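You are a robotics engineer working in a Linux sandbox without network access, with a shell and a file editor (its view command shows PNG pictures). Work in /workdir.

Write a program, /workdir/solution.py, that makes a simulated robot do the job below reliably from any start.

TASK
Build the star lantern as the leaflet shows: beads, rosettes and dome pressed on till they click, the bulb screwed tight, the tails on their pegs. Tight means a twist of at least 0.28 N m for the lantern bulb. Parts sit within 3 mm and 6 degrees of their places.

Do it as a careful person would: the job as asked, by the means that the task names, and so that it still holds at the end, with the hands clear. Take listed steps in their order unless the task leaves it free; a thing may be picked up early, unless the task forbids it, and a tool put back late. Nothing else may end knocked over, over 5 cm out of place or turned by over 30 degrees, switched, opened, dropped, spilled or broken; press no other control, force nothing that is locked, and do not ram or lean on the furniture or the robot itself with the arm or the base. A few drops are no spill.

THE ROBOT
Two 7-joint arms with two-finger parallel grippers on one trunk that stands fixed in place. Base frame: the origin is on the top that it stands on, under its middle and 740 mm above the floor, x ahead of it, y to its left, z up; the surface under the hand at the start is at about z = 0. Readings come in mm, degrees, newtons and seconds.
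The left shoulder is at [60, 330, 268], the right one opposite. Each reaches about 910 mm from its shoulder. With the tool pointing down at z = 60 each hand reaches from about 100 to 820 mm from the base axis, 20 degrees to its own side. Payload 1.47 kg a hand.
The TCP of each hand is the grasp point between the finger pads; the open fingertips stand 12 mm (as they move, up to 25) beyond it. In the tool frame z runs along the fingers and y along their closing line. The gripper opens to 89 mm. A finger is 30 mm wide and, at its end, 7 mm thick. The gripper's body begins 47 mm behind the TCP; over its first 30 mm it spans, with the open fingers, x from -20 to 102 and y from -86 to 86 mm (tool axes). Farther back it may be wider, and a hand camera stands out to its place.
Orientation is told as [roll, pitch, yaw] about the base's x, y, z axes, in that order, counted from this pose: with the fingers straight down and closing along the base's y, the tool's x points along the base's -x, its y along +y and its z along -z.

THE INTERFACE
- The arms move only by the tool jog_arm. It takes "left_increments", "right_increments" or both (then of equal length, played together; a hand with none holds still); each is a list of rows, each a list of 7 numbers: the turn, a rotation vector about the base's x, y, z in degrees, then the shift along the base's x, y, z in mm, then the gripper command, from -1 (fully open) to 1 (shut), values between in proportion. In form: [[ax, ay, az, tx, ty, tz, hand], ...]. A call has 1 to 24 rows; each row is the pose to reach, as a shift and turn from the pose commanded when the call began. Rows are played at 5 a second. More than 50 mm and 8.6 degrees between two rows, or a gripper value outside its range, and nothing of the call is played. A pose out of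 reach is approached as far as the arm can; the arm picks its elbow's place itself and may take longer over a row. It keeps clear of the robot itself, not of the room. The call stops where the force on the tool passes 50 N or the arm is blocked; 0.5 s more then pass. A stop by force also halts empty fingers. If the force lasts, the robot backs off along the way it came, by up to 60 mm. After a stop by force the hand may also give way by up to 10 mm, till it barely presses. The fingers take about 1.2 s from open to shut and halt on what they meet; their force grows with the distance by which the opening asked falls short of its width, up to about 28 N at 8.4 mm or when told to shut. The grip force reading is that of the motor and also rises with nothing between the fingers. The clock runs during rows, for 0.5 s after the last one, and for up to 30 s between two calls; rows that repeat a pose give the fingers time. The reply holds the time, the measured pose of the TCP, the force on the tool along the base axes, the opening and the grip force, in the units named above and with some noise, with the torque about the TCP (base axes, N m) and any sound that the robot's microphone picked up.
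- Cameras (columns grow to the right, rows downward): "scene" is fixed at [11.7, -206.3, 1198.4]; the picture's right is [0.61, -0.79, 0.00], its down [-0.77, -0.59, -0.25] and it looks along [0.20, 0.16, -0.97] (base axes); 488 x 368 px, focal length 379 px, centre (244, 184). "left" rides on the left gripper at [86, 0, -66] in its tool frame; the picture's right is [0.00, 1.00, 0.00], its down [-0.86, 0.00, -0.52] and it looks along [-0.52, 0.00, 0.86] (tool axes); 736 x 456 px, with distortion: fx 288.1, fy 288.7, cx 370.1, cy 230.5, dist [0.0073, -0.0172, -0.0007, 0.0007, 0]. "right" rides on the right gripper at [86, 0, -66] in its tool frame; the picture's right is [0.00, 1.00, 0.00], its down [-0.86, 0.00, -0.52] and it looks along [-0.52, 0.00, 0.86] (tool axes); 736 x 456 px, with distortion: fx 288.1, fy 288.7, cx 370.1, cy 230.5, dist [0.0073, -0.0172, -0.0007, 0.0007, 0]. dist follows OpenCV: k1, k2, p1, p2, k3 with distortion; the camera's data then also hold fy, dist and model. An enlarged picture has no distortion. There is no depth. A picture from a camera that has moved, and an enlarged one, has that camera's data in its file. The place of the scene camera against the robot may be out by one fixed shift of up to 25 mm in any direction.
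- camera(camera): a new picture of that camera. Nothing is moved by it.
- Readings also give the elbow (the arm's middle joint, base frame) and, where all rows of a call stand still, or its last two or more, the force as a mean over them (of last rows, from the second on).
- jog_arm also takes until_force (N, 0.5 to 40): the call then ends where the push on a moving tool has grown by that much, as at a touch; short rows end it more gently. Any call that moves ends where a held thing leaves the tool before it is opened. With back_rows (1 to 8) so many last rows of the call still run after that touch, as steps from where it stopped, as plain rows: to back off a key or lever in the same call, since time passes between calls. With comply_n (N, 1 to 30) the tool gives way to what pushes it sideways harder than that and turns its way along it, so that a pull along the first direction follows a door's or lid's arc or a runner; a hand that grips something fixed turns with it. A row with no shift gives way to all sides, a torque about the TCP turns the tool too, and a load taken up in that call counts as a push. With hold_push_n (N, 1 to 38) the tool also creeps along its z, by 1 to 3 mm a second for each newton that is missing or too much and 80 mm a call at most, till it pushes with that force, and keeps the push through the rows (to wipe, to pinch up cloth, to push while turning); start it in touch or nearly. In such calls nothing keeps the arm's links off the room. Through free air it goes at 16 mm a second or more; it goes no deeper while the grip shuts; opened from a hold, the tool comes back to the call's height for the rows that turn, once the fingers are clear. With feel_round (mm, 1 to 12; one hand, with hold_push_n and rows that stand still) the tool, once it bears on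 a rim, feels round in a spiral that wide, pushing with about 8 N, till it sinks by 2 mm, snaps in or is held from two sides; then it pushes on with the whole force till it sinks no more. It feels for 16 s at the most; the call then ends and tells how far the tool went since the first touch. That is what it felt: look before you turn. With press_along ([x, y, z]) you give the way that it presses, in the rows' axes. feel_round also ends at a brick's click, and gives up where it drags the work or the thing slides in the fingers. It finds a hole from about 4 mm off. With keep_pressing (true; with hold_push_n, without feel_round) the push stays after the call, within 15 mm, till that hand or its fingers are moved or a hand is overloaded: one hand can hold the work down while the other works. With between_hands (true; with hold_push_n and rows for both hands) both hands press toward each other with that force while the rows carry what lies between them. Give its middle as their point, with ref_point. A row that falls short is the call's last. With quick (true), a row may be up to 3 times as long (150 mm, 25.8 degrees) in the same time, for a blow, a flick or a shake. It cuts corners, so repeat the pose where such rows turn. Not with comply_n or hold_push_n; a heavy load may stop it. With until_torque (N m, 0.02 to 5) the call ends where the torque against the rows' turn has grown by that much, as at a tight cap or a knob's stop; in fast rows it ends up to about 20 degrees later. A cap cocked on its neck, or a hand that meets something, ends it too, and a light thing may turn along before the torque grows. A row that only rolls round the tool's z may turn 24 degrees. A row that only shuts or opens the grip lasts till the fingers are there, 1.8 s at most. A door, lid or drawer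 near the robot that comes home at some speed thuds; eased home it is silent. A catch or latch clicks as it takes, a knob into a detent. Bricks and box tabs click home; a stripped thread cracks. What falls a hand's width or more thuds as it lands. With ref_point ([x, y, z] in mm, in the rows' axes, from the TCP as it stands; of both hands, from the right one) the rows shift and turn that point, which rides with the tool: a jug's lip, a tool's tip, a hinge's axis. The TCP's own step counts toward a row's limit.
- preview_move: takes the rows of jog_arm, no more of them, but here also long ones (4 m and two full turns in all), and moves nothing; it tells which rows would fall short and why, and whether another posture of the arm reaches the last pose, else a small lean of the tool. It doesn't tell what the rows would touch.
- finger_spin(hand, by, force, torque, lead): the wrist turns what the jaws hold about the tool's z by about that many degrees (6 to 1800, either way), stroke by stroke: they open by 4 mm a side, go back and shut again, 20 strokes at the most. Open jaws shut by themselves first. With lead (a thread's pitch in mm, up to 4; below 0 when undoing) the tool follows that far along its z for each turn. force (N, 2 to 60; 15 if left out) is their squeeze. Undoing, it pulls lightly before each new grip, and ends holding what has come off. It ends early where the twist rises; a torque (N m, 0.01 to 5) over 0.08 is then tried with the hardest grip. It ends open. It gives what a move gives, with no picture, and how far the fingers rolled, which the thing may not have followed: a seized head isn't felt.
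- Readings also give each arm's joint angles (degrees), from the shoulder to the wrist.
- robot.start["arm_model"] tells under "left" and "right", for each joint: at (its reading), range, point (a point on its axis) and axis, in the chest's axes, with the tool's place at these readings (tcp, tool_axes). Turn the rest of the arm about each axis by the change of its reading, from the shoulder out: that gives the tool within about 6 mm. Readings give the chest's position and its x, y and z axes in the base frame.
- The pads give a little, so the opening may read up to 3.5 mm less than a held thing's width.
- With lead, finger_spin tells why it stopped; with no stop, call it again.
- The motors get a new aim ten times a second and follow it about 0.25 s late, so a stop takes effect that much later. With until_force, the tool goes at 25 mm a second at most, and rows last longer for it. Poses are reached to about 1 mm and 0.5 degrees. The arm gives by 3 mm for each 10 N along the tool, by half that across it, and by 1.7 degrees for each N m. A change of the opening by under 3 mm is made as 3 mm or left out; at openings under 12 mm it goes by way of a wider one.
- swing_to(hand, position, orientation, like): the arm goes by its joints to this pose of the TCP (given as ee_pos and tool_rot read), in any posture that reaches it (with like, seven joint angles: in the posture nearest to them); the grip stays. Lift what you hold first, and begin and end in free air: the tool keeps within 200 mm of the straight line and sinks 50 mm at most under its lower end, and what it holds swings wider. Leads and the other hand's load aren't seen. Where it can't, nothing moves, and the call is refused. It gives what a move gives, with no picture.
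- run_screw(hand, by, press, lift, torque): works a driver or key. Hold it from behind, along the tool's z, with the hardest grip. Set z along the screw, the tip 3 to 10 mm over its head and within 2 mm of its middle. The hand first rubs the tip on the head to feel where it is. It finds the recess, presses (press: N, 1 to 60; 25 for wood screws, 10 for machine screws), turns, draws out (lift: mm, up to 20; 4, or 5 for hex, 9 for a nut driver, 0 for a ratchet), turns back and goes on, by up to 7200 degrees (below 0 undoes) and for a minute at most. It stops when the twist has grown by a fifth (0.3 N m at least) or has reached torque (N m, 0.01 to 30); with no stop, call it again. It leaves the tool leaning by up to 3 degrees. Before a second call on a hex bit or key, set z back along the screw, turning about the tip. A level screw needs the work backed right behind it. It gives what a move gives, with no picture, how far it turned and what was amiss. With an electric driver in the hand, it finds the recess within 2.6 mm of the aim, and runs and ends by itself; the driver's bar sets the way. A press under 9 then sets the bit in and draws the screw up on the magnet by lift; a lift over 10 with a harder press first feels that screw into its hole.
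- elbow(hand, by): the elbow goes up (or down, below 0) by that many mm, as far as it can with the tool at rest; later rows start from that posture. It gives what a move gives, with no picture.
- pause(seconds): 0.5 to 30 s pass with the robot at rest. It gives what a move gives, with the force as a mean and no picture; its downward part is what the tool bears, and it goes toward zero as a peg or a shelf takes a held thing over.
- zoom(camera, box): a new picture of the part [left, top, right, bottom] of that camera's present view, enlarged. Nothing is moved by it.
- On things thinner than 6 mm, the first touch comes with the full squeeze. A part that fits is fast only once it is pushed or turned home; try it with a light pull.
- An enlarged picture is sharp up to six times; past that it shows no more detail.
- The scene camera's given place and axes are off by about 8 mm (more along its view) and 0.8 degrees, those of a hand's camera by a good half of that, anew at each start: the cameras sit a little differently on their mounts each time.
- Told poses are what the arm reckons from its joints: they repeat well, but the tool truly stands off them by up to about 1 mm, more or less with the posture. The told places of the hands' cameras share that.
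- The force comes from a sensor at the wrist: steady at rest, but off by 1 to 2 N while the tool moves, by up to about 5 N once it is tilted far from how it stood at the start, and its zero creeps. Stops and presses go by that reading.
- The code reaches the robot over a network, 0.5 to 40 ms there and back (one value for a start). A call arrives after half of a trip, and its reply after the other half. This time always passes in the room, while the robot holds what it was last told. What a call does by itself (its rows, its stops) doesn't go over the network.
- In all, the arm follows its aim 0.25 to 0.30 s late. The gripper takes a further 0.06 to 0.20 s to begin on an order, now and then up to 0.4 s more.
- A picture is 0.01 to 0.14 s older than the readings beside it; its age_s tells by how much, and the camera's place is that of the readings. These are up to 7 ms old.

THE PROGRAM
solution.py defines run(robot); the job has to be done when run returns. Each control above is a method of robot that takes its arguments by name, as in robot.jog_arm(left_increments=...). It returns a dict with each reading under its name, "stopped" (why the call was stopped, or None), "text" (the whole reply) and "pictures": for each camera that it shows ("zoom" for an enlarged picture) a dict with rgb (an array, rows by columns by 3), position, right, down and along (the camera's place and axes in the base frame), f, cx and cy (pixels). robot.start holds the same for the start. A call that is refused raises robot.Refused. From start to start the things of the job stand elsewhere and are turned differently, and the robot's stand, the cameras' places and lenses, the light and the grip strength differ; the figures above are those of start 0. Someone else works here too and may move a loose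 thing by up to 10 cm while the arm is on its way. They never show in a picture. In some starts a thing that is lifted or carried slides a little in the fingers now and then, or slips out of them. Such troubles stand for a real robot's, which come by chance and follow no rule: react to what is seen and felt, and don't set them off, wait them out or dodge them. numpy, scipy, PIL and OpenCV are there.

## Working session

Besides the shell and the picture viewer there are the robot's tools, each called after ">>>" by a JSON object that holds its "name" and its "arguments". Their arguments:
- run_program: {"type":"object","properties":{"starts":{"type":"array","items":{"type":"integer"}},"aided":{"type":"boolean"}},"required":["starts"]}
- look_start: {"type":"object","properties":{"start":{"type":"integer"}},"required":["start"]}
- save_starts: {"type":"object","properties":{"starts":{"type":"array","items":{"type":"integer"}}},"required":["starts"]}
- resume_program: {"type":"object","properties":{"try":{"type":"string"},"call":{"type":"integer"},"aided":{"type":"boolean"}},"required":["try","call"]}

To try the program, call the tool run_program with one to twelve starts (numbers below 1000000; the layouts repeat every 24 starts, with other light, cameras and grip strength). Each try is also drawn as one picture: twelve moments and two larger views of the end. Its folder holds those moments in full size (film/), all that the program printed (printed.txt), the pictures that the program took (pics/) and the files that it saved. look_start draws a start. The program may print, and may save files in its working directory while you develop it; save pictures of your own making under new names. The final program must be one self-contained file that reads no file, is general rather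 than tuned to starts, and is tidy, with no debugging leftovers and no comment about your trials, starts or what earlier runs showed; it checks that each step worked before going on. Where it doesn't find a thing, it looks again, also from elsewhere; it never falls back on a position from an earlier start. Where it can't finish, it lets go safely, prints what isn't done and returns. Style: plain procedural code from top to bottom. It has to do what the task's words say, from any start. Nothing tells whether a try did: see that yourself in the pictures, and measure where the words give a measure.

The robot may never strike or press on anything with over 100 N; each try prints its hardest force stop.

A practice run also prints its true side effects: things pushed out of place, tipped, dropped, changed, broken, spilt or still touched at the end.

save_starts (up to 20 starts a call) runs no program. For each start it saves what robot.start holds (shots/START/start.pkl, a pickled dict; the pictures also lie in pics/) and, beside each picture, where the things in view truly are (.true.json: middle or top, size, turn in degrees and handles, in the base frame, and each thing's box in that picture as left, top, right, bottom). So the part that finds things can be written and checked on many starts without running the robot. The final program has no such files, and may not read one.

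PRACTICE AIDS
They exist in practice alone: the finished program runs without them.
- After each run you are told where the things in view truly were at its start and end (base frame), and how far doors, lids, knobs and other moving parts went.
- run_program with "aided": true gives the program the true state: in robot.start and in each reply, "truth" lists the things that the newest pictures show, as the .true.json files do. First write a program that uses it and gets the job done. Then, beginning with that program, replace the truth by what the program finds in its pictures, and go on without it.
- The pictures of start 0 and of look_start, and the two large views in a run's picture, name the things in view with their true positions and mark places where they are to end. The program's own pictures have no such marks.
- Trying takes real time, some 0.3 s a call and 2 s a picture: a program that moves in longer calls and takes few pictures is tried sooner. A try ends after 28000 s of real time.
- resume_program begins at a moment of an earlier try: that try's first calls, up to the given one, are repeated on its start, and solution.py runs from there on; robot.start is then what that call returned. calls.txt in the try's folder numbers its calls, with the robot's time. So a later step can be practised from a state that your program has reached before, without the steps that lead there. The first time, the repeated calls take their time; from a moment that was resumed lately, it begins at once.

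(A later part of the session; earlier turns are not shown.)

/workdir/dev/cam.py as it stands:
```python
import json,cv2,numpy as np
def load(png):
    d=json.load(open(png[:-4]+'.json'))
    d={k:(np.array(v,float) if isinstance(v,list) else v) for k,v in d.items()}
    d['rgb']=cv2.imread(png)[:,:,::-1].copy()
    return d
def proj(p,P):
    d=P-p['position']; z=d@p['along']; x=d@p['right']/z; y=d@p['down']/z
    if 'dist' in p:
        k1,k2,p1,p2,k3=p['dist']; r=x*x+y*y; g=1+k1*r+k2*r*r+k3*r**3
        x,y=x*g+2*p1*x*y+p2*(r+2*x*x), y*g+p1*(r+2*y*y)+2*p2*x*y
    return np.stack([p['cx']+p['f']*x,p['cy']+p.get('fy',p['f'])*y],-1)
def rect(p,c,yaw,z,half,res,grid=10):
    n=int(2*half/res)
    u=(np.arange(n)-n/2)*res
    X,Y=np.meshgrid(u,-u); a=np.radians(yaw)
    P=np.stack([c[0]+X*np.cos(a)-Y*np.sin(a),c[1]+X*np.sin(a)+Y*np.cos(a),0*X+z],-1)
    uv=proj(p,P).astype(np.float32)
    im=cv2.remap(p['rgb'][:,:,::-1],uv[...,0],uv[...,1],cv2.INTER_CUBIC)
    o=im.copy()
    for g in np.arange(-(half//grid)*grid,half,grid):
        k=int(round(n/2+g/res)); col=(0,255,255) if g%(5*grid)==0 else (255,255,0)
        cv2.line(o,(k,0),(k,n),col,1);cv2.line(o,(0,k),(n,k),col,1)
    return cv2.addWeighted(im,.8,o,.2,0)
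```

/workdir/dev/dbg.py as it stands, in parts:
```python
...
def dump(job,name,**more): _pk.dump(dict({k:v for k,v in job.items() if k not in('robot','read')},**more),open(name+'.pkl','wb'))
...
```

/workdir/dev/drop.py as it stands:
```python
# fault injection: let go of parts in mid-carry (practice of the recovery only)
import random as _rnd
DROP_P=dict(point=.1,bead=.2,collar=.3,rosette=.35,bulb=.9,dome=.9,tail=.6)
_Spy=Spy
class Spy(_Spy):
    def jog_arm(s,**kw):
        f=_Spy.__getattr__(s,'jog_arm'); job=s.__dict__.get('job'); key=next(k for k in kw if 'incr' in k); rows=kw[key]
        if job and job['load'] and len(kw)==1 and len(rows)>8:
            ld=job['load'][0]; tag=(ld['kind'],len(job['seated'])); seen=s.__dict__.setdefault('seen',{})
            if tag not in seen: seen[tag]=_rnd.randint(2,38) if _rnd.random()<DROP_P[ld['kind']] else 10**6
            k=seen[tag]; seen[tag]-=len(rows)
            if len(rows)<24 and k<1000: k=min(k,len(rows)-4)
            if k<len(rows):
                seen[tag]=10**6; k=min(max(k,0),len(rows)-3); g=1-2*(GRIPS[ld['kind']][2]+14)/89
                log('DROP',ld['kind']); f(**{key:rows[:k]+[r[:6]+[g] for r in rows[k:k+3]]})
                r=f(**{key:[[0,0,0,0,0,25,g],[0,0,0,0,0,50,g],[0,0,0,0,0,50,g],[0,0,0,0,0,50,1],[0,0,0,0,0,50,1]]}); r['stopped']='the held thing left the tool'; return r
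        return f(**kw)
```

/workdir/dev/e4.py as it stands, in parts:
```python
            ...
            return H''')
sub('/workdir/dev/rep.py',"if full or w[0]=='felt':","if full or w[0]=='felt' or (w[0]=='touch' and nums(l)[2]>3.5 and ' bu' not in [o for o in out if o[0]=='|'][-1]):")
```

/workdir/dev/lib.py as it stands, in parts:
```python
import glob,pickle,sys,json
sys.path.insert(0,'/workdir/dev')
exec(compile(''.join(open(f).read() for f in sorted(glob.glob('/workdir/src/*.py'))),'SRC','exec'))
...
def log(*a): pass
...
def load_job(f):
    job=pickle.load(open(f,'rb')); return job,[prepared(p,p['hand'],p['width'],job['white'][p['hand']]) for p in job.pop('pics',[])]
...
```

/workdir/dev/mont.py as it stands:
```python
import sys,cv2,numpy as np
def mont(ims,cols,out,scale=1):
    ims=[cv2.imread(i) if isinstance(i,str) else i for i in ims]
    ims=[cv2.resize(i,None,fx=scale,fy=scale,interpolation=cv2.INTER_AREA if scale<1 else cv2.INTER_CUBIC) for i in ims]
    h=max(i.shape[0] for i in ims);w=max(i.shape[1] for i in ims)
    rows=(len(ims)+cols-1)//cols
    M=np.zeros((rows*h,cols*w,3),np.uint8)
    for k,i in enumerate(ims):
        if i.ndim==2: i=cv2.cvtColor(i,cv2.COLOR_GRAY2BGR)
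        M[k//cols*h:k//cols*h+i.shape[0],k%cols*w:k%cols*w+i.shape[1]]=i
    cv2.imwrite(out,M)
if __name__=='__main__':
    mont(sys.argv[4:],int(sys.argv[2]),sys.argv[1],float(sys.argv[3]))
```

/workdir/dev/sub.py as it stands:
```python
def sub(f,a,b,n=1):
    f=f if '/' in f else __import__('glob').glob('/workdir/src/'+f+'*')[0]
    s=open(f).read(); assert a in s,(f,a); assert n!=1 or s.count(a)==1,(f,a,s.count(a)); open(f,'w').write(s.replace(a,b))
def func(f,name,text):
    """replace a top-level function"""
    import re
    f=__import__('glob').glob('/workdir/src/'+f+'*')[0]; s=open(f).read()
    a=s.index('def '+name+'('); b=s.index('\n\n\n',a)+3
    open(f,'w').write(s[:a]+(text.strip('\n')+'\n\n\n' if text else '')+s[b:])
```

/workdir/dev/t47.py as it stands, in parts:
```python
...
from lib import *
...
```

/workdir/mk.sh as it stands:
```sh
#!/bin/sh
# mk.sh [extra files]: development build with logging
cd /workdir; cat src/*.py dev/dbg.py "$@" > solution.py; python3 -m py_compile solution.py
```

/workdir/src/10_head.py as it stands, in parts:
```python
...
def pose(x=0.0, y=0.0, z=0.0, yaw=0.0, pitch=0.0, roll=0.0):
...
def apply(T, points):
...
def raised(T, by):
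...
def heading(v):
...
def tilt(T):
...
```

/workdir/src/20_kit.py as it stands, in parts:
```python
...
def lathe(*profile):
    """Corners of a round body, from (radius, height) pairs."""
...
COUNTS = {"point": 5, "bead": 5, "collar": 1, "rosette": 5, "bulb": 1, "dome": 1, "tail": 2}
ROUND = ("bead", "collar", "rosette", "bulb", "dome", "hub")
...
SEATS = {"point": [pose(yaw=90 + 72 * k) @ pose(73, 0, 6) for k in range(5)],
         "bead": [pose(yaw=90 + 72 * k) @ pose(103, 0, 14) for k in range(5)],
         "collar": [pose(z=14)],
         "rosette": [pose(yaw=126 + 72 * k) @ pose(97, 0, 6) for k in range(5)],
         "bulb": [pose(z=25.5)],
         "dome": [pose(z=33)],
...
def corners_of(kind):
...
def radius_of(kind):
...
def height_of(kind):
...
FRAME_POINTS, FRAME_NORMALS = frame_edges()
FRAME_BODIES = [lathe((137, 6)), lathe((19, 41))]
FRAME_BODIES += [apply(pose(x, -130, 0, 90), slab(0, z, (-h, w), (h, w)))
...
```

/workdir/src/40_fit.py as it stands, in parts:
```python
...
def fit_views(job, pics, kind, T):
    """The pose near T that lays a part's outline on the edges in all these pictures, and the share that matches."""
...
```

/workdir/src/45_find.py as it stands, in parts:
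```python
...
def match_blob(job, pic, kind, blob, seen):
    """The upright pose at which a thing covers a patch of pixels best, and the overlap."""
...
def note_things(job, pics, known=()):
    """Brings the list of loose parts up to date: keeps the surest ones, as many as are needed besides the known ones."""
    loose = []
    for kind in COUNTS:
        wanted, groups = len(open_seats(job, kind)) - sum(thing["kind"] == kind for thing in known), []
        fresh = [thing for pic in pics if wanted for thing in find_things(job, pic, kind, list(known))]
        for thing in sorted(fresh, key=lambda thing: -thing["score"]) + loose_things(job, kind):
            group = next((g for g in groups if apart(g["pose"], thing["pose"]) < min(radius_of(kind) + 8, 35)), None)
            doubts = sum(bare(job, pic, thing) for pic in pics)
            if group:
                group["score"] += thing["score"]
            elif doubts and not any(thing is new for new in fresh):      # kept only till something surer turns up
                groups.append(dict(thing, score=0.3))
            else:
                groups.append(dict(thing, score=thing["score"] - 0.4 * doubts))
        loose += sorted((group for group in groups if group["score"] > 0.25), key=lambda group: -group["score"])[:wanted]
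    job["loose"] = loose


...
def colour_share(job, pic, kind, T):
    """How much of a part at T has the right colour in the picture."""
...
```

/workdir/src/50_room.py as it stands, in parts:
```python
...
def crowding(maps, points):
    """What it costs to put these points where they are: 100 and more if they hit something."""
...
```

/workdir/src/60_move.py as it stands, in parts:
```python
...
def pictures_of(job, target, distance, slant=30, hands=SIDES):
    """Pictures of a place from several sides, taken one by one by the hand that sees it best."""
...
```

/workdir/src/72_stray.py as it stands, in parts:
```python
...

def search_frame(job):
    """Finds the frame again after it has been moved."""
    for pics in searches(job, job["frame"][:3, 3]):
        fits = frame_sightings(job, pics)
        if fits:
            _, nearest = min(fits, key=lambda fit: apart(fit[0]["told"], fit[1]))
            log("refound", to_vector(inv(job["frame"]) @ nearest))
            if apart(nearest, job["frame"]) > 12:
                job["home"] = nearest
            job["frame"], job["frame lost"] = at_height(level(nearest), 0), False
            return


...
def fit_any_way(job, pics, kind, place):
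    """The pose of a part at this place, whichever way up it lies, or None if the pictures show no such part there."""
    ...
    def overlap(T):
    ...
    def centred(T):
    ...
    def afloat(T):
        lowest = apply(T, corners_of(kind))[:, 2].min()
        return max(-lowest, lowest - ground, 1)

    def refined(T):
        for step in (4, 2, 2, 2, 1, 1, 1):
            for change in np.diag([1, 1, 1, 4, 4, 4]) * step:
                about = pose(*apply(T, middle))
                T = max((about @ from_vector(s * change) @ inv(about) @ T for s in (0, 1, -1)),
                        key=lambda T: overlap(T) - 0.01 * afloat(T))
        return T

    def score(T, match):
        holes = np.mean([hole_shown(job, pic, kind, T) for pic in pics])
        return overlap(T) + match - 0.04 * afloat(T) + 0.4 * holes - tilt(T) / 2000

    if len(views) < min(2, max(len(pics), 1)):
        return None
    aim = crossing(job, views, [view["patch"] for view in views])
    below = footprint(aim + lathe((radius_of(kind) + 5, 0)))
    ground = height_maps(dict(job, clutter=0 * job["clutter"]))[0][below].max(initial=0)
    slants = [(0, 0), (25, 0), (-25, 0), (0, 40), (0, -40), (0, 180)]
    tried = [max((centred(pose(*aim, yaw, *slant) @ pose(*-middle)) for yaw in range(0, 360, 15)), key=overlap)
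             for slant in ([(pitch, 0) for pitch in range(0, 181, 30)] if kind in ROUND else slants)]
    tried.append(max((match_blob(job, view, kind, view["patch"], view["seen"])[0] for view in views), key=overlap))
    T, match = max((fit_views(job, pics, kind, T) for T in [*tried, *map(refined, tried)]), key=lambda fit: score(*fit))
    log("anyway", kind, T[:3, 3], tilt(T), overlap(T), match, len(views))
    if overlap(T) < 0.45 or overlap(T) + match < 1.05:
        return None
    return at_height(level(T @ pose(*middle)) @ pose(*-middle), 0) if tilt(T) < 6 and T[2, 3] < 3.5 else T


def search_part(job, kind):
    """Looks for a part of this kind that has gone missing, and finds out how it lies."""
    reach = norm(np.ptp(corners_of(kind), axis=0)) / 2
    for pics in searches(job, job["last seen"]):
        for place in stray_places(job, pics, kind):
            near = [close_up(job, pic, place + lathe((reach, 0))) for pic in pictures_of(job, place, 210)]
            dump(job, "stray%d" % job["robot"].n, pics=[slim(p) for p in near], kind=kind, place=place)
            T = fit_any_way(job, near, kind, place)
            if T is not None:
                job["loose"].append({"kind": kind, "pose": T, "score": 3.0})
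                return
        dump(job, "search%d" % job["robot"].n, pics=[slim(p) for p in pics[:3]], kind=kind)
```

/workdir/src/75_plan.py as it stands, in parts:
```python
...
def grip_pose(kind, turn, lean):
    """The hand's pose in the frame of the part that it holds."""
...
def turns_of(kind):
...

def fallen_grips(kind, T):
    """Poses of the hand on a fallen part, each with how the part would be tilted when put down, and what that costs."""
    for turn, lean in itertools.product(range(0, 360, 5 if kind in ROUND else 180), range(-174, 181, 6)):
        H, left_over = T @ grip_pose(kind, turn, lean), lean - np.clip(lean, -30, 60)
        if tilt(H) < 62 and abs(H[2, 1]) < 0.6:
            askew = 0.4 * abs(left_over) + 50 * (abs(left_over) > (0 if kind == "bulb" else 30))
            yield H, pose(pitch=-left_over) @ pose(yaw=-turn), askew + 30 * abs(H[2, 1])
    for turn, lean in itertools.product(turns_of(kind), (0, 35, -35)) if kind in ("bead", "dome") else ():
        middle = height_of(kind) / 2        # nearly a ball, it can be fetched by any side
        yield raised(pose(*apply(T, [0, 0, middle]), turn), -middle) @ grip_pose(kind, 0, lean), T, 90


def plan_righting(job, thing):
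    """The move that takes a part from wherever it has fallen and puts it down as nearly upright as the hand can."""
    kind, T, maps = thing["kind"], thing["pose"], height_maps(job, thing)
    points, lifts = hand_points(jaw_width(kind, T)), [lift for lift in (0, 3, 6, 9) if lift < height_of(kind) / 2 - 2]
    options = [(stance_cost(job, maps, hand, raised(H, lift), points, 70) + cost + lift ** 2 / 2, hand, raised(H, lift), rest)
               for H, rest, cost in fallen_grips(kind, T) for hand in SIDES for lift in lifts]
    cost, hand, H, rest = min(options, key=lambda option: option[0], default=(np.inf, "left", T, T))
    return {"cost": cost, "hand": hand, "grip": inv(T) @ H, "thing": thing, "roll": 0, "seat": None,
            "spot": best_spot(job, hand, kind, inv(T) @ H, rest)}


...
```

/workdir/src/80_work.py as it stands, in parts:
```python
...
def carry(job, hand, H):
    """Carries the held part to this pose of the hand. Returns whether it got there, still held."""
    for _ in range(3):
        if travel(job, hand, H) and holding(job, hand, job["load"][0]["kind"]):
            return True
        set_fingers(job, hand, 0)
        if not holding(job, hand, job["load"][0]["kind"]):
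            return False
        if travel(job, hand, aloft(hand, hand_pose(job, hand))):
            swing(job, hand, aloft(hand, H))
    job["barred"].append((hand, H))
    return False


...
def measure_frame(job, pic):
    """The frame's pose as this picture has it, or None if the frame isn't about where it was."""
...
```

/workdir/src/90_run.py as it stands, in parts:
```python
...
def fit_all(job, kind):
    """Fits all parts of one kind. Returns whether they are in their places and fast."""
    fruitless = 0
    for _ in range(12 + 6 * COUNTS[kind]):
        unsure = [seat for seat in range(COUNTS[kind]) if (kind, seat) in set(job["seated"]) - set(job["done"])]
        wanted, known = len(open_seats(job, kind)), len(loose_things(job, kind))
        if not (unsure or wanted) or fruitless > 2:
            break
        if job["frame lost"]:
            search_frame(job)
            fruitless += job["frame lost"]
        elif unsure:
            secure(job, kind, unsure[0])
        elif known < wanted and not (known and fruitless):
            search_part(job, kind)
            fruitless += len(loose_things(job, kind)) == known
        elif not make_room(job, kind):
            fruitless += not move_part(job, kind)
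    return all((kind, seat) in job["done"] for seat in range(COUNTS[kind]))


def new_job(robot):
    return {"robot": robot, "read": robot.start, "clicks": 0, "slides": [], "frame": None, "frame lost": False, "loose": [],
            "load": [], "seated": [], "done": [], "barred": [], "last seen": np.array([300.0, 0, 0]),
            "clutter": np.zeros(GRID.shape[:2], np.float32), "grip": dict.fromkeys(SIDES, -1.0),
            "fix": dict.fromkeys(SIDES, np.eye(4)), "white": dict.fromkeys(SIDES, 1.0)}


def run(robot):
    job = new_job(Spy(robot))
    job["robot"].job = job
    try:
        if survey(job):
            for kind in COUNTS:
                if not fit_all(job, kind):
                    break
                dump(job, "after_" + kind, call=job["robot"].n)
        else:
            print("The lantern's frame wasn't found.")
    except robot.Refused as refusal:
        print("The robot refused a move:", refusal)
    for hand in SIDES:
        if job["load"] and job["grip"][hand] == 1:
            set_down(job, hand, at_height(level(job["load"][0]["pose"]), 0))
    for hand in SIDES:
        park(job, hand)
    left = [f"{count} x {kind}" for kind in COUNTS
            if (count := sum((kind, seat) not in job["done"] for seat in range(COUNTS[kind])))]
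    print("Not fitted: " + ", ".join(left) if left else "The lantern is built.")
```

View /workdir/pics/a.png

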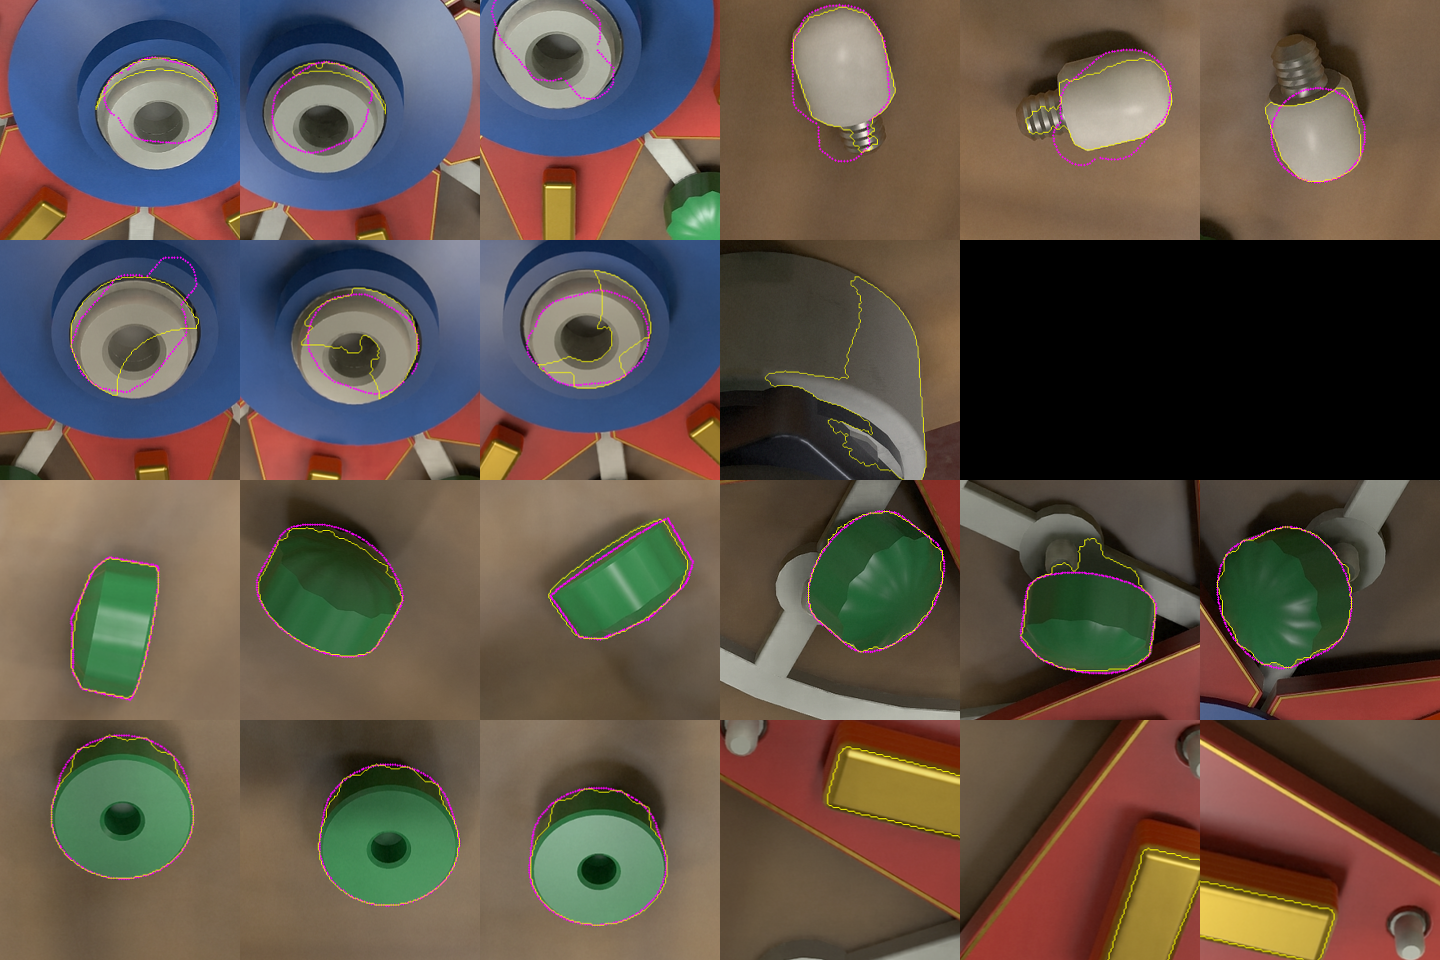

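```bash
cd /workdir && cat > /tmp/e.py <<'E'
import sys; sys.path.insert(0,'/workdir/dev')
from sub import *
sub('20','lathe((137, 6)), lathe((19, 41))]','lathe((137, 6)), lathe((19, 20), (19, 41))]')
sub('72','''    tried = [max((centred(pose(*aim, yaw, *slant) @ pose(*-middle)) for yaw in range(0, 360, 15)), key=overlap)
             for slant in ([(pitch, 0) for pitch in range(0, 181, 30)] if kind in ROUND else slants)]
    tried.append(max((match_blob(job, view, kind, view["patch"], view["seen"])[0] for view in views), key=overlap))
''','''    tried = [max((match_blob(job, view, kind, view["patch"], view["seen"])[0] for view in views), key=overlap)]
    for slant in [(pitch, 0) for pitch in range(0, 181, 30)] if kind in ROUND else slants:
        turned = [centred(pose(*aim, yaw, *slant) @ pose(*-middle)) for yaw in range(0, 360, 15)]
        best = np.argmax([overlap(T) for T in turned])
        tried += [turned[best], turned[best - len(turned) // 2]]
''')
sub('72','''    reach = norm(np.ptp(corners_of(kind), axis=0)) / 2
    for pics in''','''    reach = max(norm(np.ptp(corners_of(kind), axis=0)) / 2, radius_of(kind))
    if not any(pictures_of_frame(job)):
        search_frame(job)
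    for pics in''')
sub('72','''def search_frame(job):''','''def pictures_of_frame(job):
    """Pictures from several sides that show the frame about where it was; each brings its pose up to date."""
    return (pic for pic in pictures_of(job, job["frame"][:3, 3], 270, 15) if measure_frame(job, pic) is not None)


def search_frame(job):''')
sub('75','''def fallen_grips(kind, T):''','''def fallen_grips(maps, kind, T):''')
sub('75','''    for turn, lean in itertools.product(turns_of(kind), (0, 35, -35)) if kind in ("bead", "dome") else ():
        middle = height_of(kind) / 2        # nearly a ball, it can be fetched by any side
        yield raised(pose(*apply(T, [0, 0, middle]), turn), -middle) @ grip_pose(kind, 0, lean), T, 90
''','''    middle = apply(T, [0, 0, height_of(kind) / 2])
    if kind in ("bead", "dome") and crowding(maps, middle * [1, 1, 0] + lathe((radius_of(kind), 1))):
        for turn, lean in itertools.product(turns_of(kind), (0, 35, -35)):      # nearly a ball, any side gets it out
            yield raised(pose(*middle), -height_of(kind) / 2) @ grip_pose(kind, turn, lean), T, 90
''')
sub('75','fallen_grips(kind, T) for','fallen_grips(maps, kind, T) for')
sub('90','''def new_job(''','''def inspect(job):
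    """Looks at the lantern from several sides and frees the seats of parts that have come off. Returns whether none has."""
    pics = list(pictures_of_frame(job))
    gone = [(kind, seat) for kind, seat in job["done"] if pics and kind != "bulb"
            and max(colour_share(job, pic, kind, job["frame"] @ SEATS[kind][seat]) for pic in pics) < 0.25]
    log("inspect", len(pics), gone, [round(float(min(max([0] + [colour_share(job, pic, kind, job["frame"] @ S) for pic in pics]) for S in SEATS[kind])), 2) for kind in COUNTS])
    for name in ("seated", "done"):
        job[name] = [part for part in job[name] if part not in gone]
    return not gone


def new_job(''')
sub('90','''            for kind in COUNTS:
                if not fit_all(job, kind):
                    break
                dump(job, "after_" + kind, call=job["robot"].n)
''','''            for _ in range(3):
                if not all(fit_all(job, kind) for kind in COUNTS) or inspect(job):
                    break
''')
sub('90','''    return all((kind, seat) in job["done"] for seat in range(COUNTS[kind]))''','''    dump(job, "after_" + kind, call=job["robot"].n)
    return all((kind, seat) in job["done"] for seat in range(COUNTS[kind]))''')
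sub('/workdir/dev/rep.py',"l[:70]","l[:75]")
E
python3 /tmp/e.py; cd dev;  export OMP_NUM_THREADS=1 OPENBLAS_NUM_THREADS=1; (python3 t50.py bulb > /tmp/a.txt 2>&1 &  python3 t50.py point tail > /tmp/b.txt 2>&1; wait); cat /tmp/a.txt /tmp/b.txt | tr '|' '\n' | grep -v 'noview\|?t90' | tr '\n' '|'
```

```text
 35s15/1048 NONE(t66 z25 o.35 m.24) | 35s15/1072 NONE(t66 z27 o.35 m.24) | 35s15/1142 NONE(t49 z2 o.60 m.34) | 35s15/827 ?t88 z13 o.87 m.71 | 35s18/573 ?t89 z13 o.88 m.96 | 35s18/605 NONE(t33 z3 o.10 m.24) | 35s18/662 ?t22 z1 o.77 m.35 | 35s18/705 NONE(t60 z24 o.30 m.23) | 35s18/716 NONE(t90 z14 o.28 m.24) | 35s18/728 ?t177 z58 o.83 m.51 | 35s18/754 ?t13 z3 o.76 m.42 | 35s18/802 NONE(t103 z20 o.21 m.28) | 35s18/813 NONE(t85 z14 o.38 m.19) | 35s20/836 ?t150 z42 o.78 m.55 | 35s21/699 ?t180 z46 o.74 m.96 | 35s21/848 ?t18 z8 o.77 m.42 | 35s21/878 ?t19 z8 o.77 m.43 | 35s21/903 ?t24 z9 o.79 m.43 | 34s102/149 NONE(t30 z9 o.09 m.10) |
```

```bash
cd /workdir/dev && cat > /tmp/d.py <<'E'
import sys; sys.path.insert(0,'/workdir/dev')
from lib import *
import lib
fv=lib.fit_views
def f(job,pics,kind,T):
    U,m=fv(job,pics,kind,T); print('%4.0f %4.0f'%(tilt(T),heading(T[:,2])),np.round(apply(T,[0,0,28])),'-> %4.0f %4.0f'%(tilt(U),heading(U[:,2])),np.round(apply(U,[0,0,28])),'%.2f'%m) if 50<tilt(T)<130 else 0; return U,m
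lib.fit_views=f
job,pics=load_job('/workdir/runs/035_start20/stray836.pkl'); fit_any_way(job,pics,'bulb',job['place'])
E
python3 /tmp/d.py
```

```text
  60  -60 [ 373. -256.   21.] ->   63  -65 [ 372. -256.   17.] 0.45
  60  120 [ 371. -253.   21.] ->   54  120 [ 371. -254.   17.] 0.41
  90  -60 [ 373. -257.   20.] ->   82  -60 [ 371. -255.   15.] 0.54
  90  120 [ 370. -252.   20.] ->   94  121 [ 371. -253.   13.] 0.50
 120  -75 [ 372. -257.   17.] ->  127  -69 [ 373. -255.   17.] 0.51
 120  105 [ 371. -252.   17.] ->  126  114 [ 371. -254.   16.] 0.45
  64  -60 [ 372. -256.   17.] ->   71  -59 [ 371. -254.   12.] 0.62
  68  -57 [ 371. -255.   15.] ->   73  -59 [ 371. -254.   12.] 0.63
 118  118 [ 370. -253.   15.] ->  126  114 [ 371. -254.   16.] 0.47
```

```bash
cd /workdir && cat > /tmp/e.py <<'E'
import sys; sys.path.insert(0,'/workdir/dev')
from sub import *
sub('72','''        lowest = apply(T, corners_of(kind))[:, 2].min()
        return max(-lowest, lowest - ground, 1)
''','''        lowest = apply(T, corners_of(kind))[:, 2].min()
        return lowest - np.clip(lowest, -1, ground + 1)
''')
sub('72','0.01 * afloat(T))','0.01 * abs(afloat(T)))')
sub('72','0.04 * afloat(T)','0.04 * abs(afloat(T))')
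sub('72','''    T, match = max((fit_views(job, pics, kind, T) for T in [*tried, *map(refined, tried)]), key=lambda fit: score(*fit))
''','''    tried = [raised(T, -afloat(T)) for T in tried] + [refined(T) for T in tried]
    T, match = max((fit_views(job, pics, kind, T) for T in tried), key=lambda fit: score(*fit))
''')
sub('72','overlap(T) + match < 1.05','overlap(T) + match < 1.15')
E
python3 /tmp/e.py; cd dev;  export OMP_NUM_THREADS=1 OPENBLAS_NUM_THREADS=1; (python3 t50.py bulb bead point > /tmp/a.txt 2>&1 &  python3 t50.py rosette dome collar tail > /tmp/b.txt 2>&1; wait); cat /tmp/a.txt /tmp/b.txt | sed 's/s /s|/' | tr '|' '\n' | grep -v 'noview\|?t90\|NONE.*o\.[0-3]' | tr '\n' '|'; cd ..; ./mk.sh dev/drop.py
```

```text
bulb good 7 2.1s| 35s15/1142 NONE(t49 z2 o.60 m.34) | 35s15/827 ?t88 z13 o.87 m.71 | 35s18/573 ?t89 z13 o.88 m.96 | 35s18/662 NONE(t22 z1 o.77 m.35) | 35s18/728 ?t177 z58 o.83 m.51 | 35s18/754 ?t13 z3 o.76 m.42 | 35s21/699 ?t180 z46 o.74 m.96 | 35s21/848 ?t18 z8 o.77 m.42 | 35s21/878 ?t19 z8 o.77 m.43 | 35s21/903 ?t24 z9 o.79 m.43 |bead good 26 2.8s|27s75/185 NONE(t53 z20 o.46 m.36)|point good 25 2.3s|rosette good 60 2.7s| 34s106/313 ?t88 z17 o.92 m.71 | 35s12/461 ?t37 z11 o.93 m.86 | 35s12/492 ?t92 z17 o.96 m.84 | 35s18/412 ?t178 z16 o.95 m.79 | 35s18/444 ?t88 z16 o.95 m.82 | 35s20/467 ?t15 z4 o.95 m.74 | 35s20/618 ?t178 z17 o.93 m.75 | 35s20/676 BAD true0 t9 z7 o.95 m.56 |dome good 5 2.6s|35s12/715 ?t84 z23 o.92 m.96 | 35s15/1271 ?t85 z38 o.84 m.73 | 35s16/820 ?t64 z33 o.92 m.85 | 35s20/970 ?t84 z23 o.95 m.98 | 35s22/636 ?t87 z37 o.83 m.98|collar good 5 3.1s||tail good 13 2.7s|
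```

>>> {"name": "run_program", "arguments": {"starts": [20,21,23,18,15,3,7,9], "aided": true}}

```text
start 20: the program ran to its end; ended at 1944 s after 995 calls; force stops 0; side effects: none; picture: runs/036_start20/film.png
truly, at the start (base frame, mm): lantern frame middle [374.0, -234.0, 21.0], turned -87.0 degrees; red star point middle [286.0, -12.0, 10.0], turned 25.0 degrees; red star point middle [148.0, 157.0, 10.0], turned 33.0 degrees; red star point middle [233.0, 306.0, 10.0], turned 158.0 degrees; red star point middle [356.0, 383.0, 10.0], turned -6.0 degrees; red star point middle [471.0, 1.0, 10.0], turned -173.0 degrees; blue collar middle [393.0, 160.0, 9.0], turned -99.0 degrees; pink lantern tail middle [550.0, 228.0, 7.0], turned 90.0 degrees; pink lantern tail middle [389.0, 281.0, 7.0], turned 154.0 degrees; yellow bead middle [463.0, -428.0, 9.0], turned 49.0 degrees; green rosette middle [218.0, -490.0, 9.0], turned 8.0 degrees; yellow bead middle [182.0, -415.0, 9.0], turned -29.0 degrees; green rosette middle [294.0, -488.0, 9.0], turned -117.0 degrees; yellow bead middle [243.0, -585.0, 9.0], turned 71.0 degrees; green rosette middle [131.0, -195.0, 9.0], turned 118.0 degrees; yellow bead middle [126.0, -533.0, 9.0], turned -30.0 degrees
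truly, at the end (base frame, mm): lantern frame middle [373.0, -235.0, 21.0], turned -87.0 degrees; red star point middle [455.0, -230.0, 16.0], turned 3.0 degrees; red star point middle [405.0, -308.0, 16.0], turned -69.0 degrees; red star point middle [311.0, -192.0, 16.0], turned 147.0 degrees; red star point middle [398.0, -159.0, 16.0], turned 75.0 degrees; red star point middle [316.0, -283.0, 16.0], turned -141.0 degrees; blue collar middle [376.0, -234.0, 23.0], turned -141.0 degrees; pink lantern tail middle [215.0, -323.0, 11.0], turned -177.0 degrees; pink lantern tail middle [207.0, -163.0, 11.0], turned -178.0 degrees; yellow bead middle [414.0, -331.0, 23.0], turned 6.0 degrees; green rosette middle [452.0, -174.0, 15.0], turned 31.0 degrees; green rosette middle [458.0, -288.0, 15.0], turned -60.0 degrees; green rosette middle [280.0, -240.0, 15.0], turned 127.0 degrees; yellow bead middle [297.0, -300.0, 23.0], turned 104.0 degrees; yellow bead middle [480.0, -230.0, 23.0], turned 100.0 degrees; green rosette middle [352.0, -329.0, 15.0], turned 157.0 degrees
The lantern is built.

start 21: the program ran to its end; ended at 1434 s after 713 calls; force stops 0; side effects: none; picture: runs/036_start21/film.png
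truly, at the start (base frame, mm): lantern frame middle [310.0, -118.0, 21.0], turned 178.0 degrees; red star point middle [307.0, 105.0, 10.0], turned -157.0 degrees; red star point middle [297.0, 227.0, 10.0], turned 10.0 degrees; red star point middle [279.0, 352.0, 10.0], turned -3.0 degrees; red star point middle [258.0, 507.0, 10.0], turned -179.0 degrees; red star point middle [421.0, 123.0, 10.0], turned 94.0 degrees; blue collar middle [423.0, 261.0, 9.0], turned -94.0 degrees; pink lantern tail middle [598.0, 383.0, 7.0], turned -49.0 degrees; pink lantern tail middle [457.0, 435.0, 7.0], turned 129.0 degrees; yellow bead middle [483.0, -195.0, 9.0], turned 82.0 degrees; green rosette middle [204.0, -306.0, 9.0], turned -155.0 degrees; yellow bead middle [324.0, -295.0, 9.0], turned -155.0 degrees; green rosette middle [415.0, -469.0, 9.0], turned -91.0 degrees; yellow bead middle [460.0, -292.0, 9.0], turned -135.0 degrees; green rosette middle [295.0, -489.0, 9.0], turned 46.0 degrees; yellow bead middle [137.0, -436.0, 9.0], turned -105.0 degrees
truly, at the end (base frame, mm): lantern frame middle [312.0, -122.0, 21.0], turned 177.0 degrees; red star point middle [236.0, -145.0, 16.0], turned -165.0 degrees; red star point middle [385.0, -153.0, 16.0], turned -21.0 degrees; red star point middle [308.0, -204.0, 16.0], turned -92.0 degrees; red star point middle [269.0, -60.0, 16.0], turned 123.0 degrees; red star point middle [360.0, -63.0, 16.0], turned 51.0 degrees; blue collar middle [312.0, -125.0, 23.0], turned -141.0 degrees; pink lantern tail middle [400.0, 37.0, 11.0], turned 88.0 degrees; pink lantern tail middle [240.0, 45.0, 11.0], turned 88.0 degrees; yellow bead middle [256.0, -39.0, 23.0], turned 160.0 degrees; green rosette middle [251.0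, -201.0, 15.0], turned 80.0 degrees; yellow bead middle [408.0, -161.0, 23.0], turned -13.0 degrees; green rosette middle [365.0, -206.0, 15.0], turned -100.0 degrees; yellow bead middle [213.0, -152.0, 23.0], turned 47.0 degrees; green rosette middle [406.0, -99.0, 15.0], turned 151.0 degrees; yellow bead middle [307.0, -228.0, 23.0], turned -18.0 degrees
The lantern is built.

start 23: the program ran to its end; ended at 1759 s after 962 calls; force stops 2, the hardest at 50 N; side effects: none; picture: runs/036_start23/film.png
truly, at the start (base frame, mm): lantern frame middle [264.0, -133.0, 21.0], turned 176.0 degrees; red star point middle [298.0, 102.0, 10.0], turned -3.0 degrees; red star point middle [403.0, 171.0, 10.0], turned -94.0 degrees; red star point middle [222.0, 234.0, 10.0], turned -180.0 degrees; red star point middle [184.0, 382.0, 10.0], turned 101.0 degrees; red star point middle [508.0, 60.0, 10.0], turned -11.0 degrees; blue collar middle [526.0, 184.0, 9.0], turned -24.0 degrees; pink lantern tail middle [364.0, 311.0, 7.0], turned 25.0 degrees; pink lantern tail middle [495.0, 378.0, 7.0], turned -172.0 degrees; yellow bead middle [471.0, -346.0, 9.0], turned -144.0 degrees; green rosette middle [335.0, -451.0, 9.0], turned 125.0 degrees; yellow bead middle [553.0, -475.0, 9.0], turned -112.0 degrees; green rosette middle [142.0, -547.0, 9.0], turned -1.0 degrees; yellow bead middle [417.0, -325.0, 9.0], turned 58.0 degrees; green rosette middle [402.0, -535.0, 9.0], turned 129.0 degrees; yellow bead middle [221.0, -421.0, 9.0], turned 45.0 degrees
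truly, at the end (base frame, mm): lantern frame middle [267.0, -133.0, 21.0], turned 176.0 degrees; red star point middle [317.0, -76.0, 16.0], turned 50.0 degrees; red star point middle [339.0, -165.0, 16.0], turned -22.0 degrees; red star point middle [191.0, -156.0, 16.0], turned -166.0 degrees; red star point middle [261.0, -214.0, 16.0], turned -94.0 degrees; red star point middle [225.0, -69.0, 16.0], turned 122.0 degrees; blue collar middle [267.0, -137.0, 23.0], turned -73.0 degrees; pink lantern tail middle [364.0, 311.0, 7.0], turned 25.0 degrees; pink lantern tail middle [495.0, 378.0, 7.0], turned -172.0 degrees; yellow bead middle [363.0, -174.0, 23.0], turned -165.0 degrees; green rosette middle [319.0, -218.0, 15.0], turned 124.0 degrees; yellow bead middle [212.0, -49.0, 23.0], turned 13.0 degrees; green rosette middle [177.0, -100.0, 15.0], turned 112.0 degrees; yellow bead middle [333.0, -57.0, 23.0], turned 108.0 degrees; green rosette middle [361.0, -112.0, 15.0], turned -127.0 degrees; yellow bead middle [167.0, -162.0, 23.0], turned 87.0 degrees
Not fitted: 1 x bulb, 1 x dome, 2 x tail

start 18: the program ran to its end; ended at 1581 s after 792 calls; force stops 0; side effects: none; picture: runs/036_start18/film.png
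truly, at the start (base frame, mm): lantern frame middle [269.0, -113.0, 21.0], turned 8.0 degrees; red star point middle [257.0, 131.0, 10.0], turned 9.0 degrees; red star point middle [140.0, 190.0, 10.0], turned -93.0 degrees; red star point middle [497.0, 464.0, 10.0], turned -138.0 degrees; red star point middle [292.0, 449.0, 10.0], turned 40.0 degrees; red star point middle [412.0, 150.0, 10.0], turned 111.0 degrees; blue collar middle [413.0, 285.0, 9.0], turned -99.0 degrees; pink lantern tail middle [430.0, 375.0, 7.0], turned -180.0 degrees; pink lantern tail middle [604.0, 335.0, 7.0], turned -167.0 degrees; yellow bead middle [528.0, -346.0, 9.0], turned -161.0 degrees; green rosette middle [305.0, -402.0, 9.0], turned 162.0 degrees; yellow bead middle [458.0, -164.0, 9.0], turned -5.0 degrees; green rosette middle [630.0, -306.0, 9.0], turned -91.0 degrees; yellow bead middle [354.0, -340.0, 9.0], turned -130.0 degrees; green rosette middle [400.0, -402.0, 9.0], turned -180.0 degrees; yellow bead middle [279.0, -490.0, 9.0], turned -43.0 degrees
truly, at the end (base frame, mm): lantern frame middle [253.0, -84.0, 21.0], turned 7.0 degrees; red star point middle [175.0, -66.0, 16.0], turned 170.0 degrees; red star point middle [215.0, -149.0, 16.0], turned -119.0 degrees; red star point middle [242.0, -2.0, 16.0], turned 97.0 degrees; red star point middle [306.0, -137.0, 16.0], turned -47.0 degrees; red star point middle [323.0, -46.0, 16.0], turned 25.0 degrees; blue collar middle [252.0, -81.0, 23.0], turned -165.0 degrees; pink lantern tail middle [353.0, -235.0, 11.0], turned -83.0 degrees; pink lantern tail middle [194.0, -255.0, 11.0], turned -82.0 degrees; green rosette middle [186.0, -10.0, 15.0], turned -110.0 degrees; yellow bead middle [323.0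, -155.0, 23.0], turned 57.0 degrees; green rosette middle [348.0, -99.0, 15.0], turned -42.0 degrees; yellow bead middle [346.0, -36.0, 23.0], turned -119.0 degrees; green rosette middle [299.0, 5.0, 15.0], turned -164.0 degrees; yellow bead middle [152.0, -61.0, 23.0], turned -8.0 degrees; green rosette middle [265.0, -177.0, 15.0], turned -115.0 degrees
The lantern is built.

start 15: the program ran to its end; ended at 1475 s after 738 calls; force stops 0; side effects: none; picture: runs/036_start15/film.png
truly, at the start (base frame, mm): lantern frame middle [303.0, -142.0, 21.0], turned 95.0 degrees; red star point middle [288.0, 75.0, 10.0], turned -4.0 degrees; red star point middle [280.0, 157.0, 10.0], turned 0.0 degrees; red star point middle [218.0, 371.0, 10.0], turned 41.0 degrees; red star point middle [101.0, 99.0, 10.0], turned 79.0 degrees; red star point middle [447.0, 126.0, 10.0], turned 117.0 degrees; blue collar middle [629.0, 171.0, 9.0], turned 157.0 degrees; pink lantern tail middle [408.0, 240.0, 7.0], turned 159.0 degrees; pink lantern tail middle [367.0, 381.0, 7.0], turned 18.0 degrees; yellow bead middle [457.0, -556.0, 9.0], turned 9.0 degrees; green rosette middle [161.0, -418.0, 9.0], turned 137.0 degrees; yellow bead middle [376.0, -364.0, 9.0], turned -11.0 degrees; green rosette middle [585.0, -415.0, 9.0], turned -48.0 degrees; yellow bead middle [466.0, -337.0, 9.0], turned -124.0 degrees; green rosette middle [248.0, -603.0, 9.0], turned -123.0 degrees; yellow bead middle [318.0, -448.0, 9.0], turned -37.0 degrees
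truly, at the end (base frame, mm): lantern frame middle [270.0, -155.0, 21.0], turned 94.0 degrees; red star point middle [327.0, -105.0, 16.0], turned 40.0 degrees; red star point middle [333.0, -197.0, 16.0], turned -32.0 degrees; red star point middle [188.0, -160.0, 16.0], turned -176.0 degrees; red star point middle [247.0, -231.0, 16.0], turned -104.0 degrees; red star point middle [238.0, -82.0, 16.0], turned 112.0 degrees; blue collar middle [267.0, -156.0, 23.0], turned 87.0 degrees; pink lantern tail middle [438.0, -224.0, 11.0], turned 4.0 degrees; pink lantern tail middle [427.0, -64.0, 11.0], turned 4.0 degrees; yellow bead middle [229.0, -59.0, 23.0], turned -168.0 degrees; green rosette middle [185.0, -103.0, 15.0], turned -149.0 degrees; yellow bead middle [354.0, -210.0, 23.0], turned -13.0 degrees; green rosette middle [303.0, -245.0, 15.0], turned -12.0 degrees; yellow bead middle [242.0, -255.0, 23.0], turned -105.0 degrees; green rosette middle [364.0, -148.0, 15.0], turned -6.0 degrees; yellow bead middle [346.0, -89.0, 23.0], turned 36.0 degrees
The lantern is built.

start 3: the program ran to its end; ended at 1662 s after 849 calls; force stops 0; side effects: none; picture: runs/036_start3/film.png
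truly, at the start (base frame, mm): lantern frame middle [359.0, -225.0, 21.0], turned -90.0 degrees; red star point middle [147.0, -90.0, 10.0], turned -46.0 degrees; red star point middle [226.0, 77.0, 10.0], turned -2.0 degrees; red star point middle [389.0, 178.0, 10.0], turned -36.0 degrees; red star point middle [225.0, 344.0, 10.0], turned 68.0 degrees; red star point middle [521.0, 146.0, 10.0], turned -99.0 degrees; blue collar middle [396.0, 49.0, 9.0], turned -94.0 degrees; pink lantern tail middle [545.0, 287.0, 7.0], turned -149.0 degrees; pink lantern tail middle [392.0, 352.0, 7.0], turned -81.0 degrees; yellow bead middle [194.0, -433.0, 9.0], turned 66.0 degrees; green rosette middle [461.0, -515.0, 9.0], turned 72.0 degrees; yellow bead middle [157.0, -272.0, 9.0], turned 85.0 degrees; green rosette middle [334.0, -489.0, 9.0], turned -105.0 degrees; yellow bead middle [249.0, -432.0, 9.0], turned -27.0 degrees; green rosette middle [586.0, -501.0, 9.0], turned -83.0 degrees; yellow bead middle [210.0, -515.0, 9.0], turned 79.0 degrees
truly, at the end (base frame, mm): lantern frame middle [356.0, -230.0, 21.0], turned -91.0 degrees; red star point middle [295.0, -275.0, 16.0], turned -145.0 degrees; red star point middle [438.0, -231.0, 16.0], turned -1.0 degrees; red star point middle [385.0, -156.0, 16.0], turned 71.0 degrees; red star point middle [382.0, -305.0, 16.0], turned -73.0 degrees; red star point middle [296.0, -183.0, 16.0], turned 143.0 degrees; blue collar middle [359.0, -230.0, 23.0], turned -126.0 degrees; pink lantern tail middle [195.0, -147.0, 11.0], turned 179.0 degrees; pink lantern tail middle [191.0, -307.0, 11.0], turned 179.0 degrees; yellow bead middle [275.0, -289.0, 23.0], turned 142.0 degrees; green rosette middle [331.0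, -137.0, 15.0], turned 136.0 degrees; yellow bead middle [277.0, -168.0, 23.0], turned 122.0 degrees; green rosette middle [262.0, -228.0, 15.0], turned 14.0 degrees; yellow bead middle [393.0, -133.0, 23.0], turned 72.0 degrees; green rosette middle [436.0, -289.0, 15.0], turned -48.0 degrees; yellow bead middle [389.0, -329.0, 23.0], turned 51.0 degrees
The lantern is built.

start 7: the program ran to its end; ended at 1427 s after 707 calls; force stops 0; side effects: none; picture: runs/036_start7/film.png
truly, at the start (base frame, mm): lantern frame middle [359.0, -125.0, 21.0], turned -90.0 degrees; red star point middle [226.0, 97.0, 10.0], turned -17.0 degrees; red star point middle [200.0, 265.0, 10.0], turned 29.0 degrees; red star point middle [308.0, 418.0, 10.0], turned 148.0 degrees; red star point middle [585.0, 251.0, 10.0], turned -119.0 degrees; red star point middle [363.0, 122.0, 10.0], turned -87.0 degrees; blue collar middle [413.0, 266.0, 9.0], turned -87.0 degrees; pink lantern tail middle [158.0, 432.0, 7.0], turned 165.0 degrees; pink lantern tail middle [466.0, 423.0, 7.0], turned -10.0 degrees; yellow bead middle [560.0, -325.0, 9.0], turned -134.0 degrees; green rosette middle [625.0, -364.0, 9.0], turned 73.0 degrees; yellow bead middle [340.0, -525.0, 9.0], turned 82.0 degrees; green rosette middle [326.0, -467.0, 9.0], turned 41.0 degrees; yellow bead middle [276.0, -383.0, 9.0], turned 166.0 degrees; green rosette middle [162.0, -26.0, 9.0], turned -87.0 degrees; yellow bead middle [218.0, -326.0, 9.0], turned 25.0 degrees
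truly, at the end (base frame, mm): lantern frame middle [358.0, -127.0, 21.0], turned -90.0 degrees; red star point middle [385.0, -202.0, 16.0], turned -73.0 degrees; red star point middle [439.0, -128.0, 16.0], turned 0.0 degrees; red star point middle [298.0, -80.0, 16.0], turned 143.0 degrees; red star point middle [297.0, -173.0, 16.0], turned -145.0 degrees; blue collar middle [362.0, -127.0, 23.0], turned -132.0 degrees; pink lantern tail middle [194.0, -206.0, 11.0], turned 179.0 degrees; pink lantern tail middle [195.0, -45.0, 11.0], turned 180.0 degrees; yellow bead middle [278.0, -66.0, 23.0], turned -108.0 degrees; green rosette middle [264.0, -126.0, 15.0], turned -154.0 degrees; green rosette middle [439.0, -185.0, 15.0], turned 94.0 degrees; yellow bead middle [277.0, -187.0, 23.0], turned -144.0 degrees; green rosette middle [330.0, -219.0, 15.0], turned -71.0 degrees; yellow bead middle [392.0, -225.0, 23.0], turned 134.0 degrees; green rosette middle [332.0, -35.0, 15.0], turned -164.0 degrees; yellow bead middle [464.0, -128.0, 23.0], turned 126.0 degrees
The lantern is built.

start 9: the program ran to its end; ended at 1685 s after 861 calls; force stops 0; side effects: none; picture: runs/036_start9/film.png
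truly, at the start (base frame, mm): lantern frame middle [283.0, -220.0, 21.0], turned -180.0 degrees; red star point middle [140.0, 139.0, 10.0], turned 161.0 degrees; red star point middle [291.0, 50.0, 10.0], turned 171.0 degrees; red star point middle [184.0, 278.0, 10.0], turned 74.0 degrees; red star point middle [305.0, 352.0, 10.0], turned -153.0 degrees; red star point middle [421.0, 31.0, 10.0], turned 110.0 degrees; blue collar middle [313.0, 226.0, 9.0], turned 73.0 degrees; pink lantern tail middle [539.0, 200.0, 7.0], turned -57.0 degrees; pink lantern tail middle [528.0, 341.0, 7.0], turned 24.0 degrees; yellow bead middle [486.0, -386.0, 9.0], turned 57.0 degrees; green rosette middle [172.0, -602.0, 9.0], turned 160.0 degrees; yellow bead middle [476.0, -436.0, 9.0], turned 12.0 degrees; green rosette middle [463.0, -521.0, 9.0], turned -49.0 degrees; yellow bead middle [636.0, -417.0, 9.0], turned 69.0 degrees; green rosette middle [162.0, -400.0, 9.0], turned -166.0 degrees; yellow bead middle [359.0, -525.0, 9.0], turned 22.0 degrees
truly, at the end (base frame, mm): lantern frame middle [292.0, -217.0, 21.0], turned 178.0 degrees; red star point middle [289.0, -299.0, 16.0], turned -92.0 degrees; red star point middle [247.0, -156.0, 16.0], turned 124.0 degrees; red star point middle [216.0, -242.0, 16.0], turned -163.0 degrees; red star point middle [366.0, -247.0, 16.0], turned -20.0 degrees; red star point middle [340.0, -157.0, 16.0], turned 53.0 degrees; blue collar middle [292.0, -220.0, 23.0], turned 41.0 degrees; pink lantern tail middle [377.0, -56.0, 11.0], turned 88.0 degrees; pink lantern tail middle [217.0, -52.0, 11.0], turned 88.0 degrees; yellow bead middle [233.0, -135.0, 23.0], turned -149.0 degrees; green rosette middle [385.0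, -193.0, 15.0], turned -169.0 degrees; yellow bead middle [389.0, -255.0, 23.0], turned 68.0 degrees; green rosette middle [294.0, -123.0, 15.0], turned 9.0 degrees; yellow bead middle [193.0, -249.0, 23.0], turned 58.0 degrees; green rosette middle [233.0, -297.0, 15.0], turned -177.0 degrees; yellow bead middle [354.0, -138.0, 23.0], turned 104.0 degrees
The lantern is built.
```

```bash
cd /workdir; for s in 20 21 23 18 15 3 7 9; do echo -n "$s drops $(grep -c DROP runs/036_start$s/log.txt) "; grep inspect runs/036_start$s/log.txt; done; echo; python3 dev/rep.py runs/036_start23 | grep -o 'bu[LR] c.*' | cut -c1-2500; for s in 20 21 18 15 3 7 9; do python3 dev/rep.py runs/036_start$s | grep -o 'bu[LR] c.*gap' | sed 's/chk([^)]*)//g' | cut -c1-700; done
```

```text
20 drops 7 inspect 3 [] [0.55, 0.76, 0.55, 0.92, 0.0, 0.78, 0.87]
21 drops 5 inspect 3 [] [0.57, 0.83, 0.54, 0.92, 0.0, 0.77, 0.88]
23 drops 2 18 drops 5 inspect 3 [] [0.52, 0.82, 0.54, 0.93, 0.0, 0.77, 0.87]
15 drops 4 inspect 3 [] [0.51, 0.82, 0.53, 0.93, 0.0, 0.75, 0.88]
3 drops 5 inspect 3 [] [0.51, 0.84, 0.53, 0.93, 0.0, 0.74, 0.88]
7 drops 5 inspect 3 [] [0.65, 0.84, 0.54, 0.9, 0.0, 0.77, 0.89]
9 drops 6 inspect 3 [] [0.64, 0.83, 0.53, 0.93, 0.0, 0.75, 0.85]

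buR c1 chk(0 m.98 c.61) DROP SHORT@508 SHORT@509 SHORT@510 SHORT@524 SHORT@525 SHORT@526 any@576(z7 t32 .62/.33 v1) any@640(z16 t92 .11/.34) SHORT@666 SHORT@667 SHORT@668 SHORT@682 SHORT@683 SHORT@687 any@739(z4 t51 .18/.23) any@804(z13 t86 .11/.36) SHORT@816 SHORT@817 SHORT@818 SHORT@832 SHORT@833 any@848(z3 t46 .25/.18) any@895(z8 t32 .66/.26 v1) any@960(z2 t29 .19/.24) |
buR c0 DROP any@661(z19 t70 .32/.24 v1) any@664(z22 t62 .36/.26 v1) any@673(z-1 t33 .70/.53) |@673 buR c17*  |@677 buR c20* any@710(z13 t90 .77/.84) |@710 buL c19* any@747(z-0 t0 .84/.91) |@747 buL c1 spin400 spin469 [gap
buR c0 DROP any@624(z0 t0 .56/.94) |@624 buR c0 spin400 spin470 [gap
buR c13* DROP any@600(z-1 t0 .88/.93) |@600 buR c14* |@613 buL c0 spin400 spin660 [gap
buR c1  DROP any@445(z5 t52 .81/.54) |@445 buL c21*  held@456(-3.6 -.0 -2.5 t1 m.51) any@480(z13 t90 .86/.72) |@480 buR c10* any@517(z1 t0 .79/1.00) |@517 buR c0 spin400 spin469 [gap
buR c14* DROP any@524(z14 t90 .87/.98) |@524 buR c26* any@557(z0 t0 .76/.94) |@557 buR c0 spin400 spin470 [gap
buR c0 DROP any@453(z13 t90 .85/.86) |@453 buR c19* any@489(z-0 t0 .74/.83) |@489 buR c0 spin400 spin459 [gap
buR c1  any@647(z13 t90 .87/.93) |@647 buR c10* DROP any@678(z13 t90 .86/.91) |@678 buR c361* any@704(z13 t90 .87/.93) |@704 buL c361* any@741(z-0 t0 .76/.97) |@741 buR c1 spin400 spin473 [gap
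```

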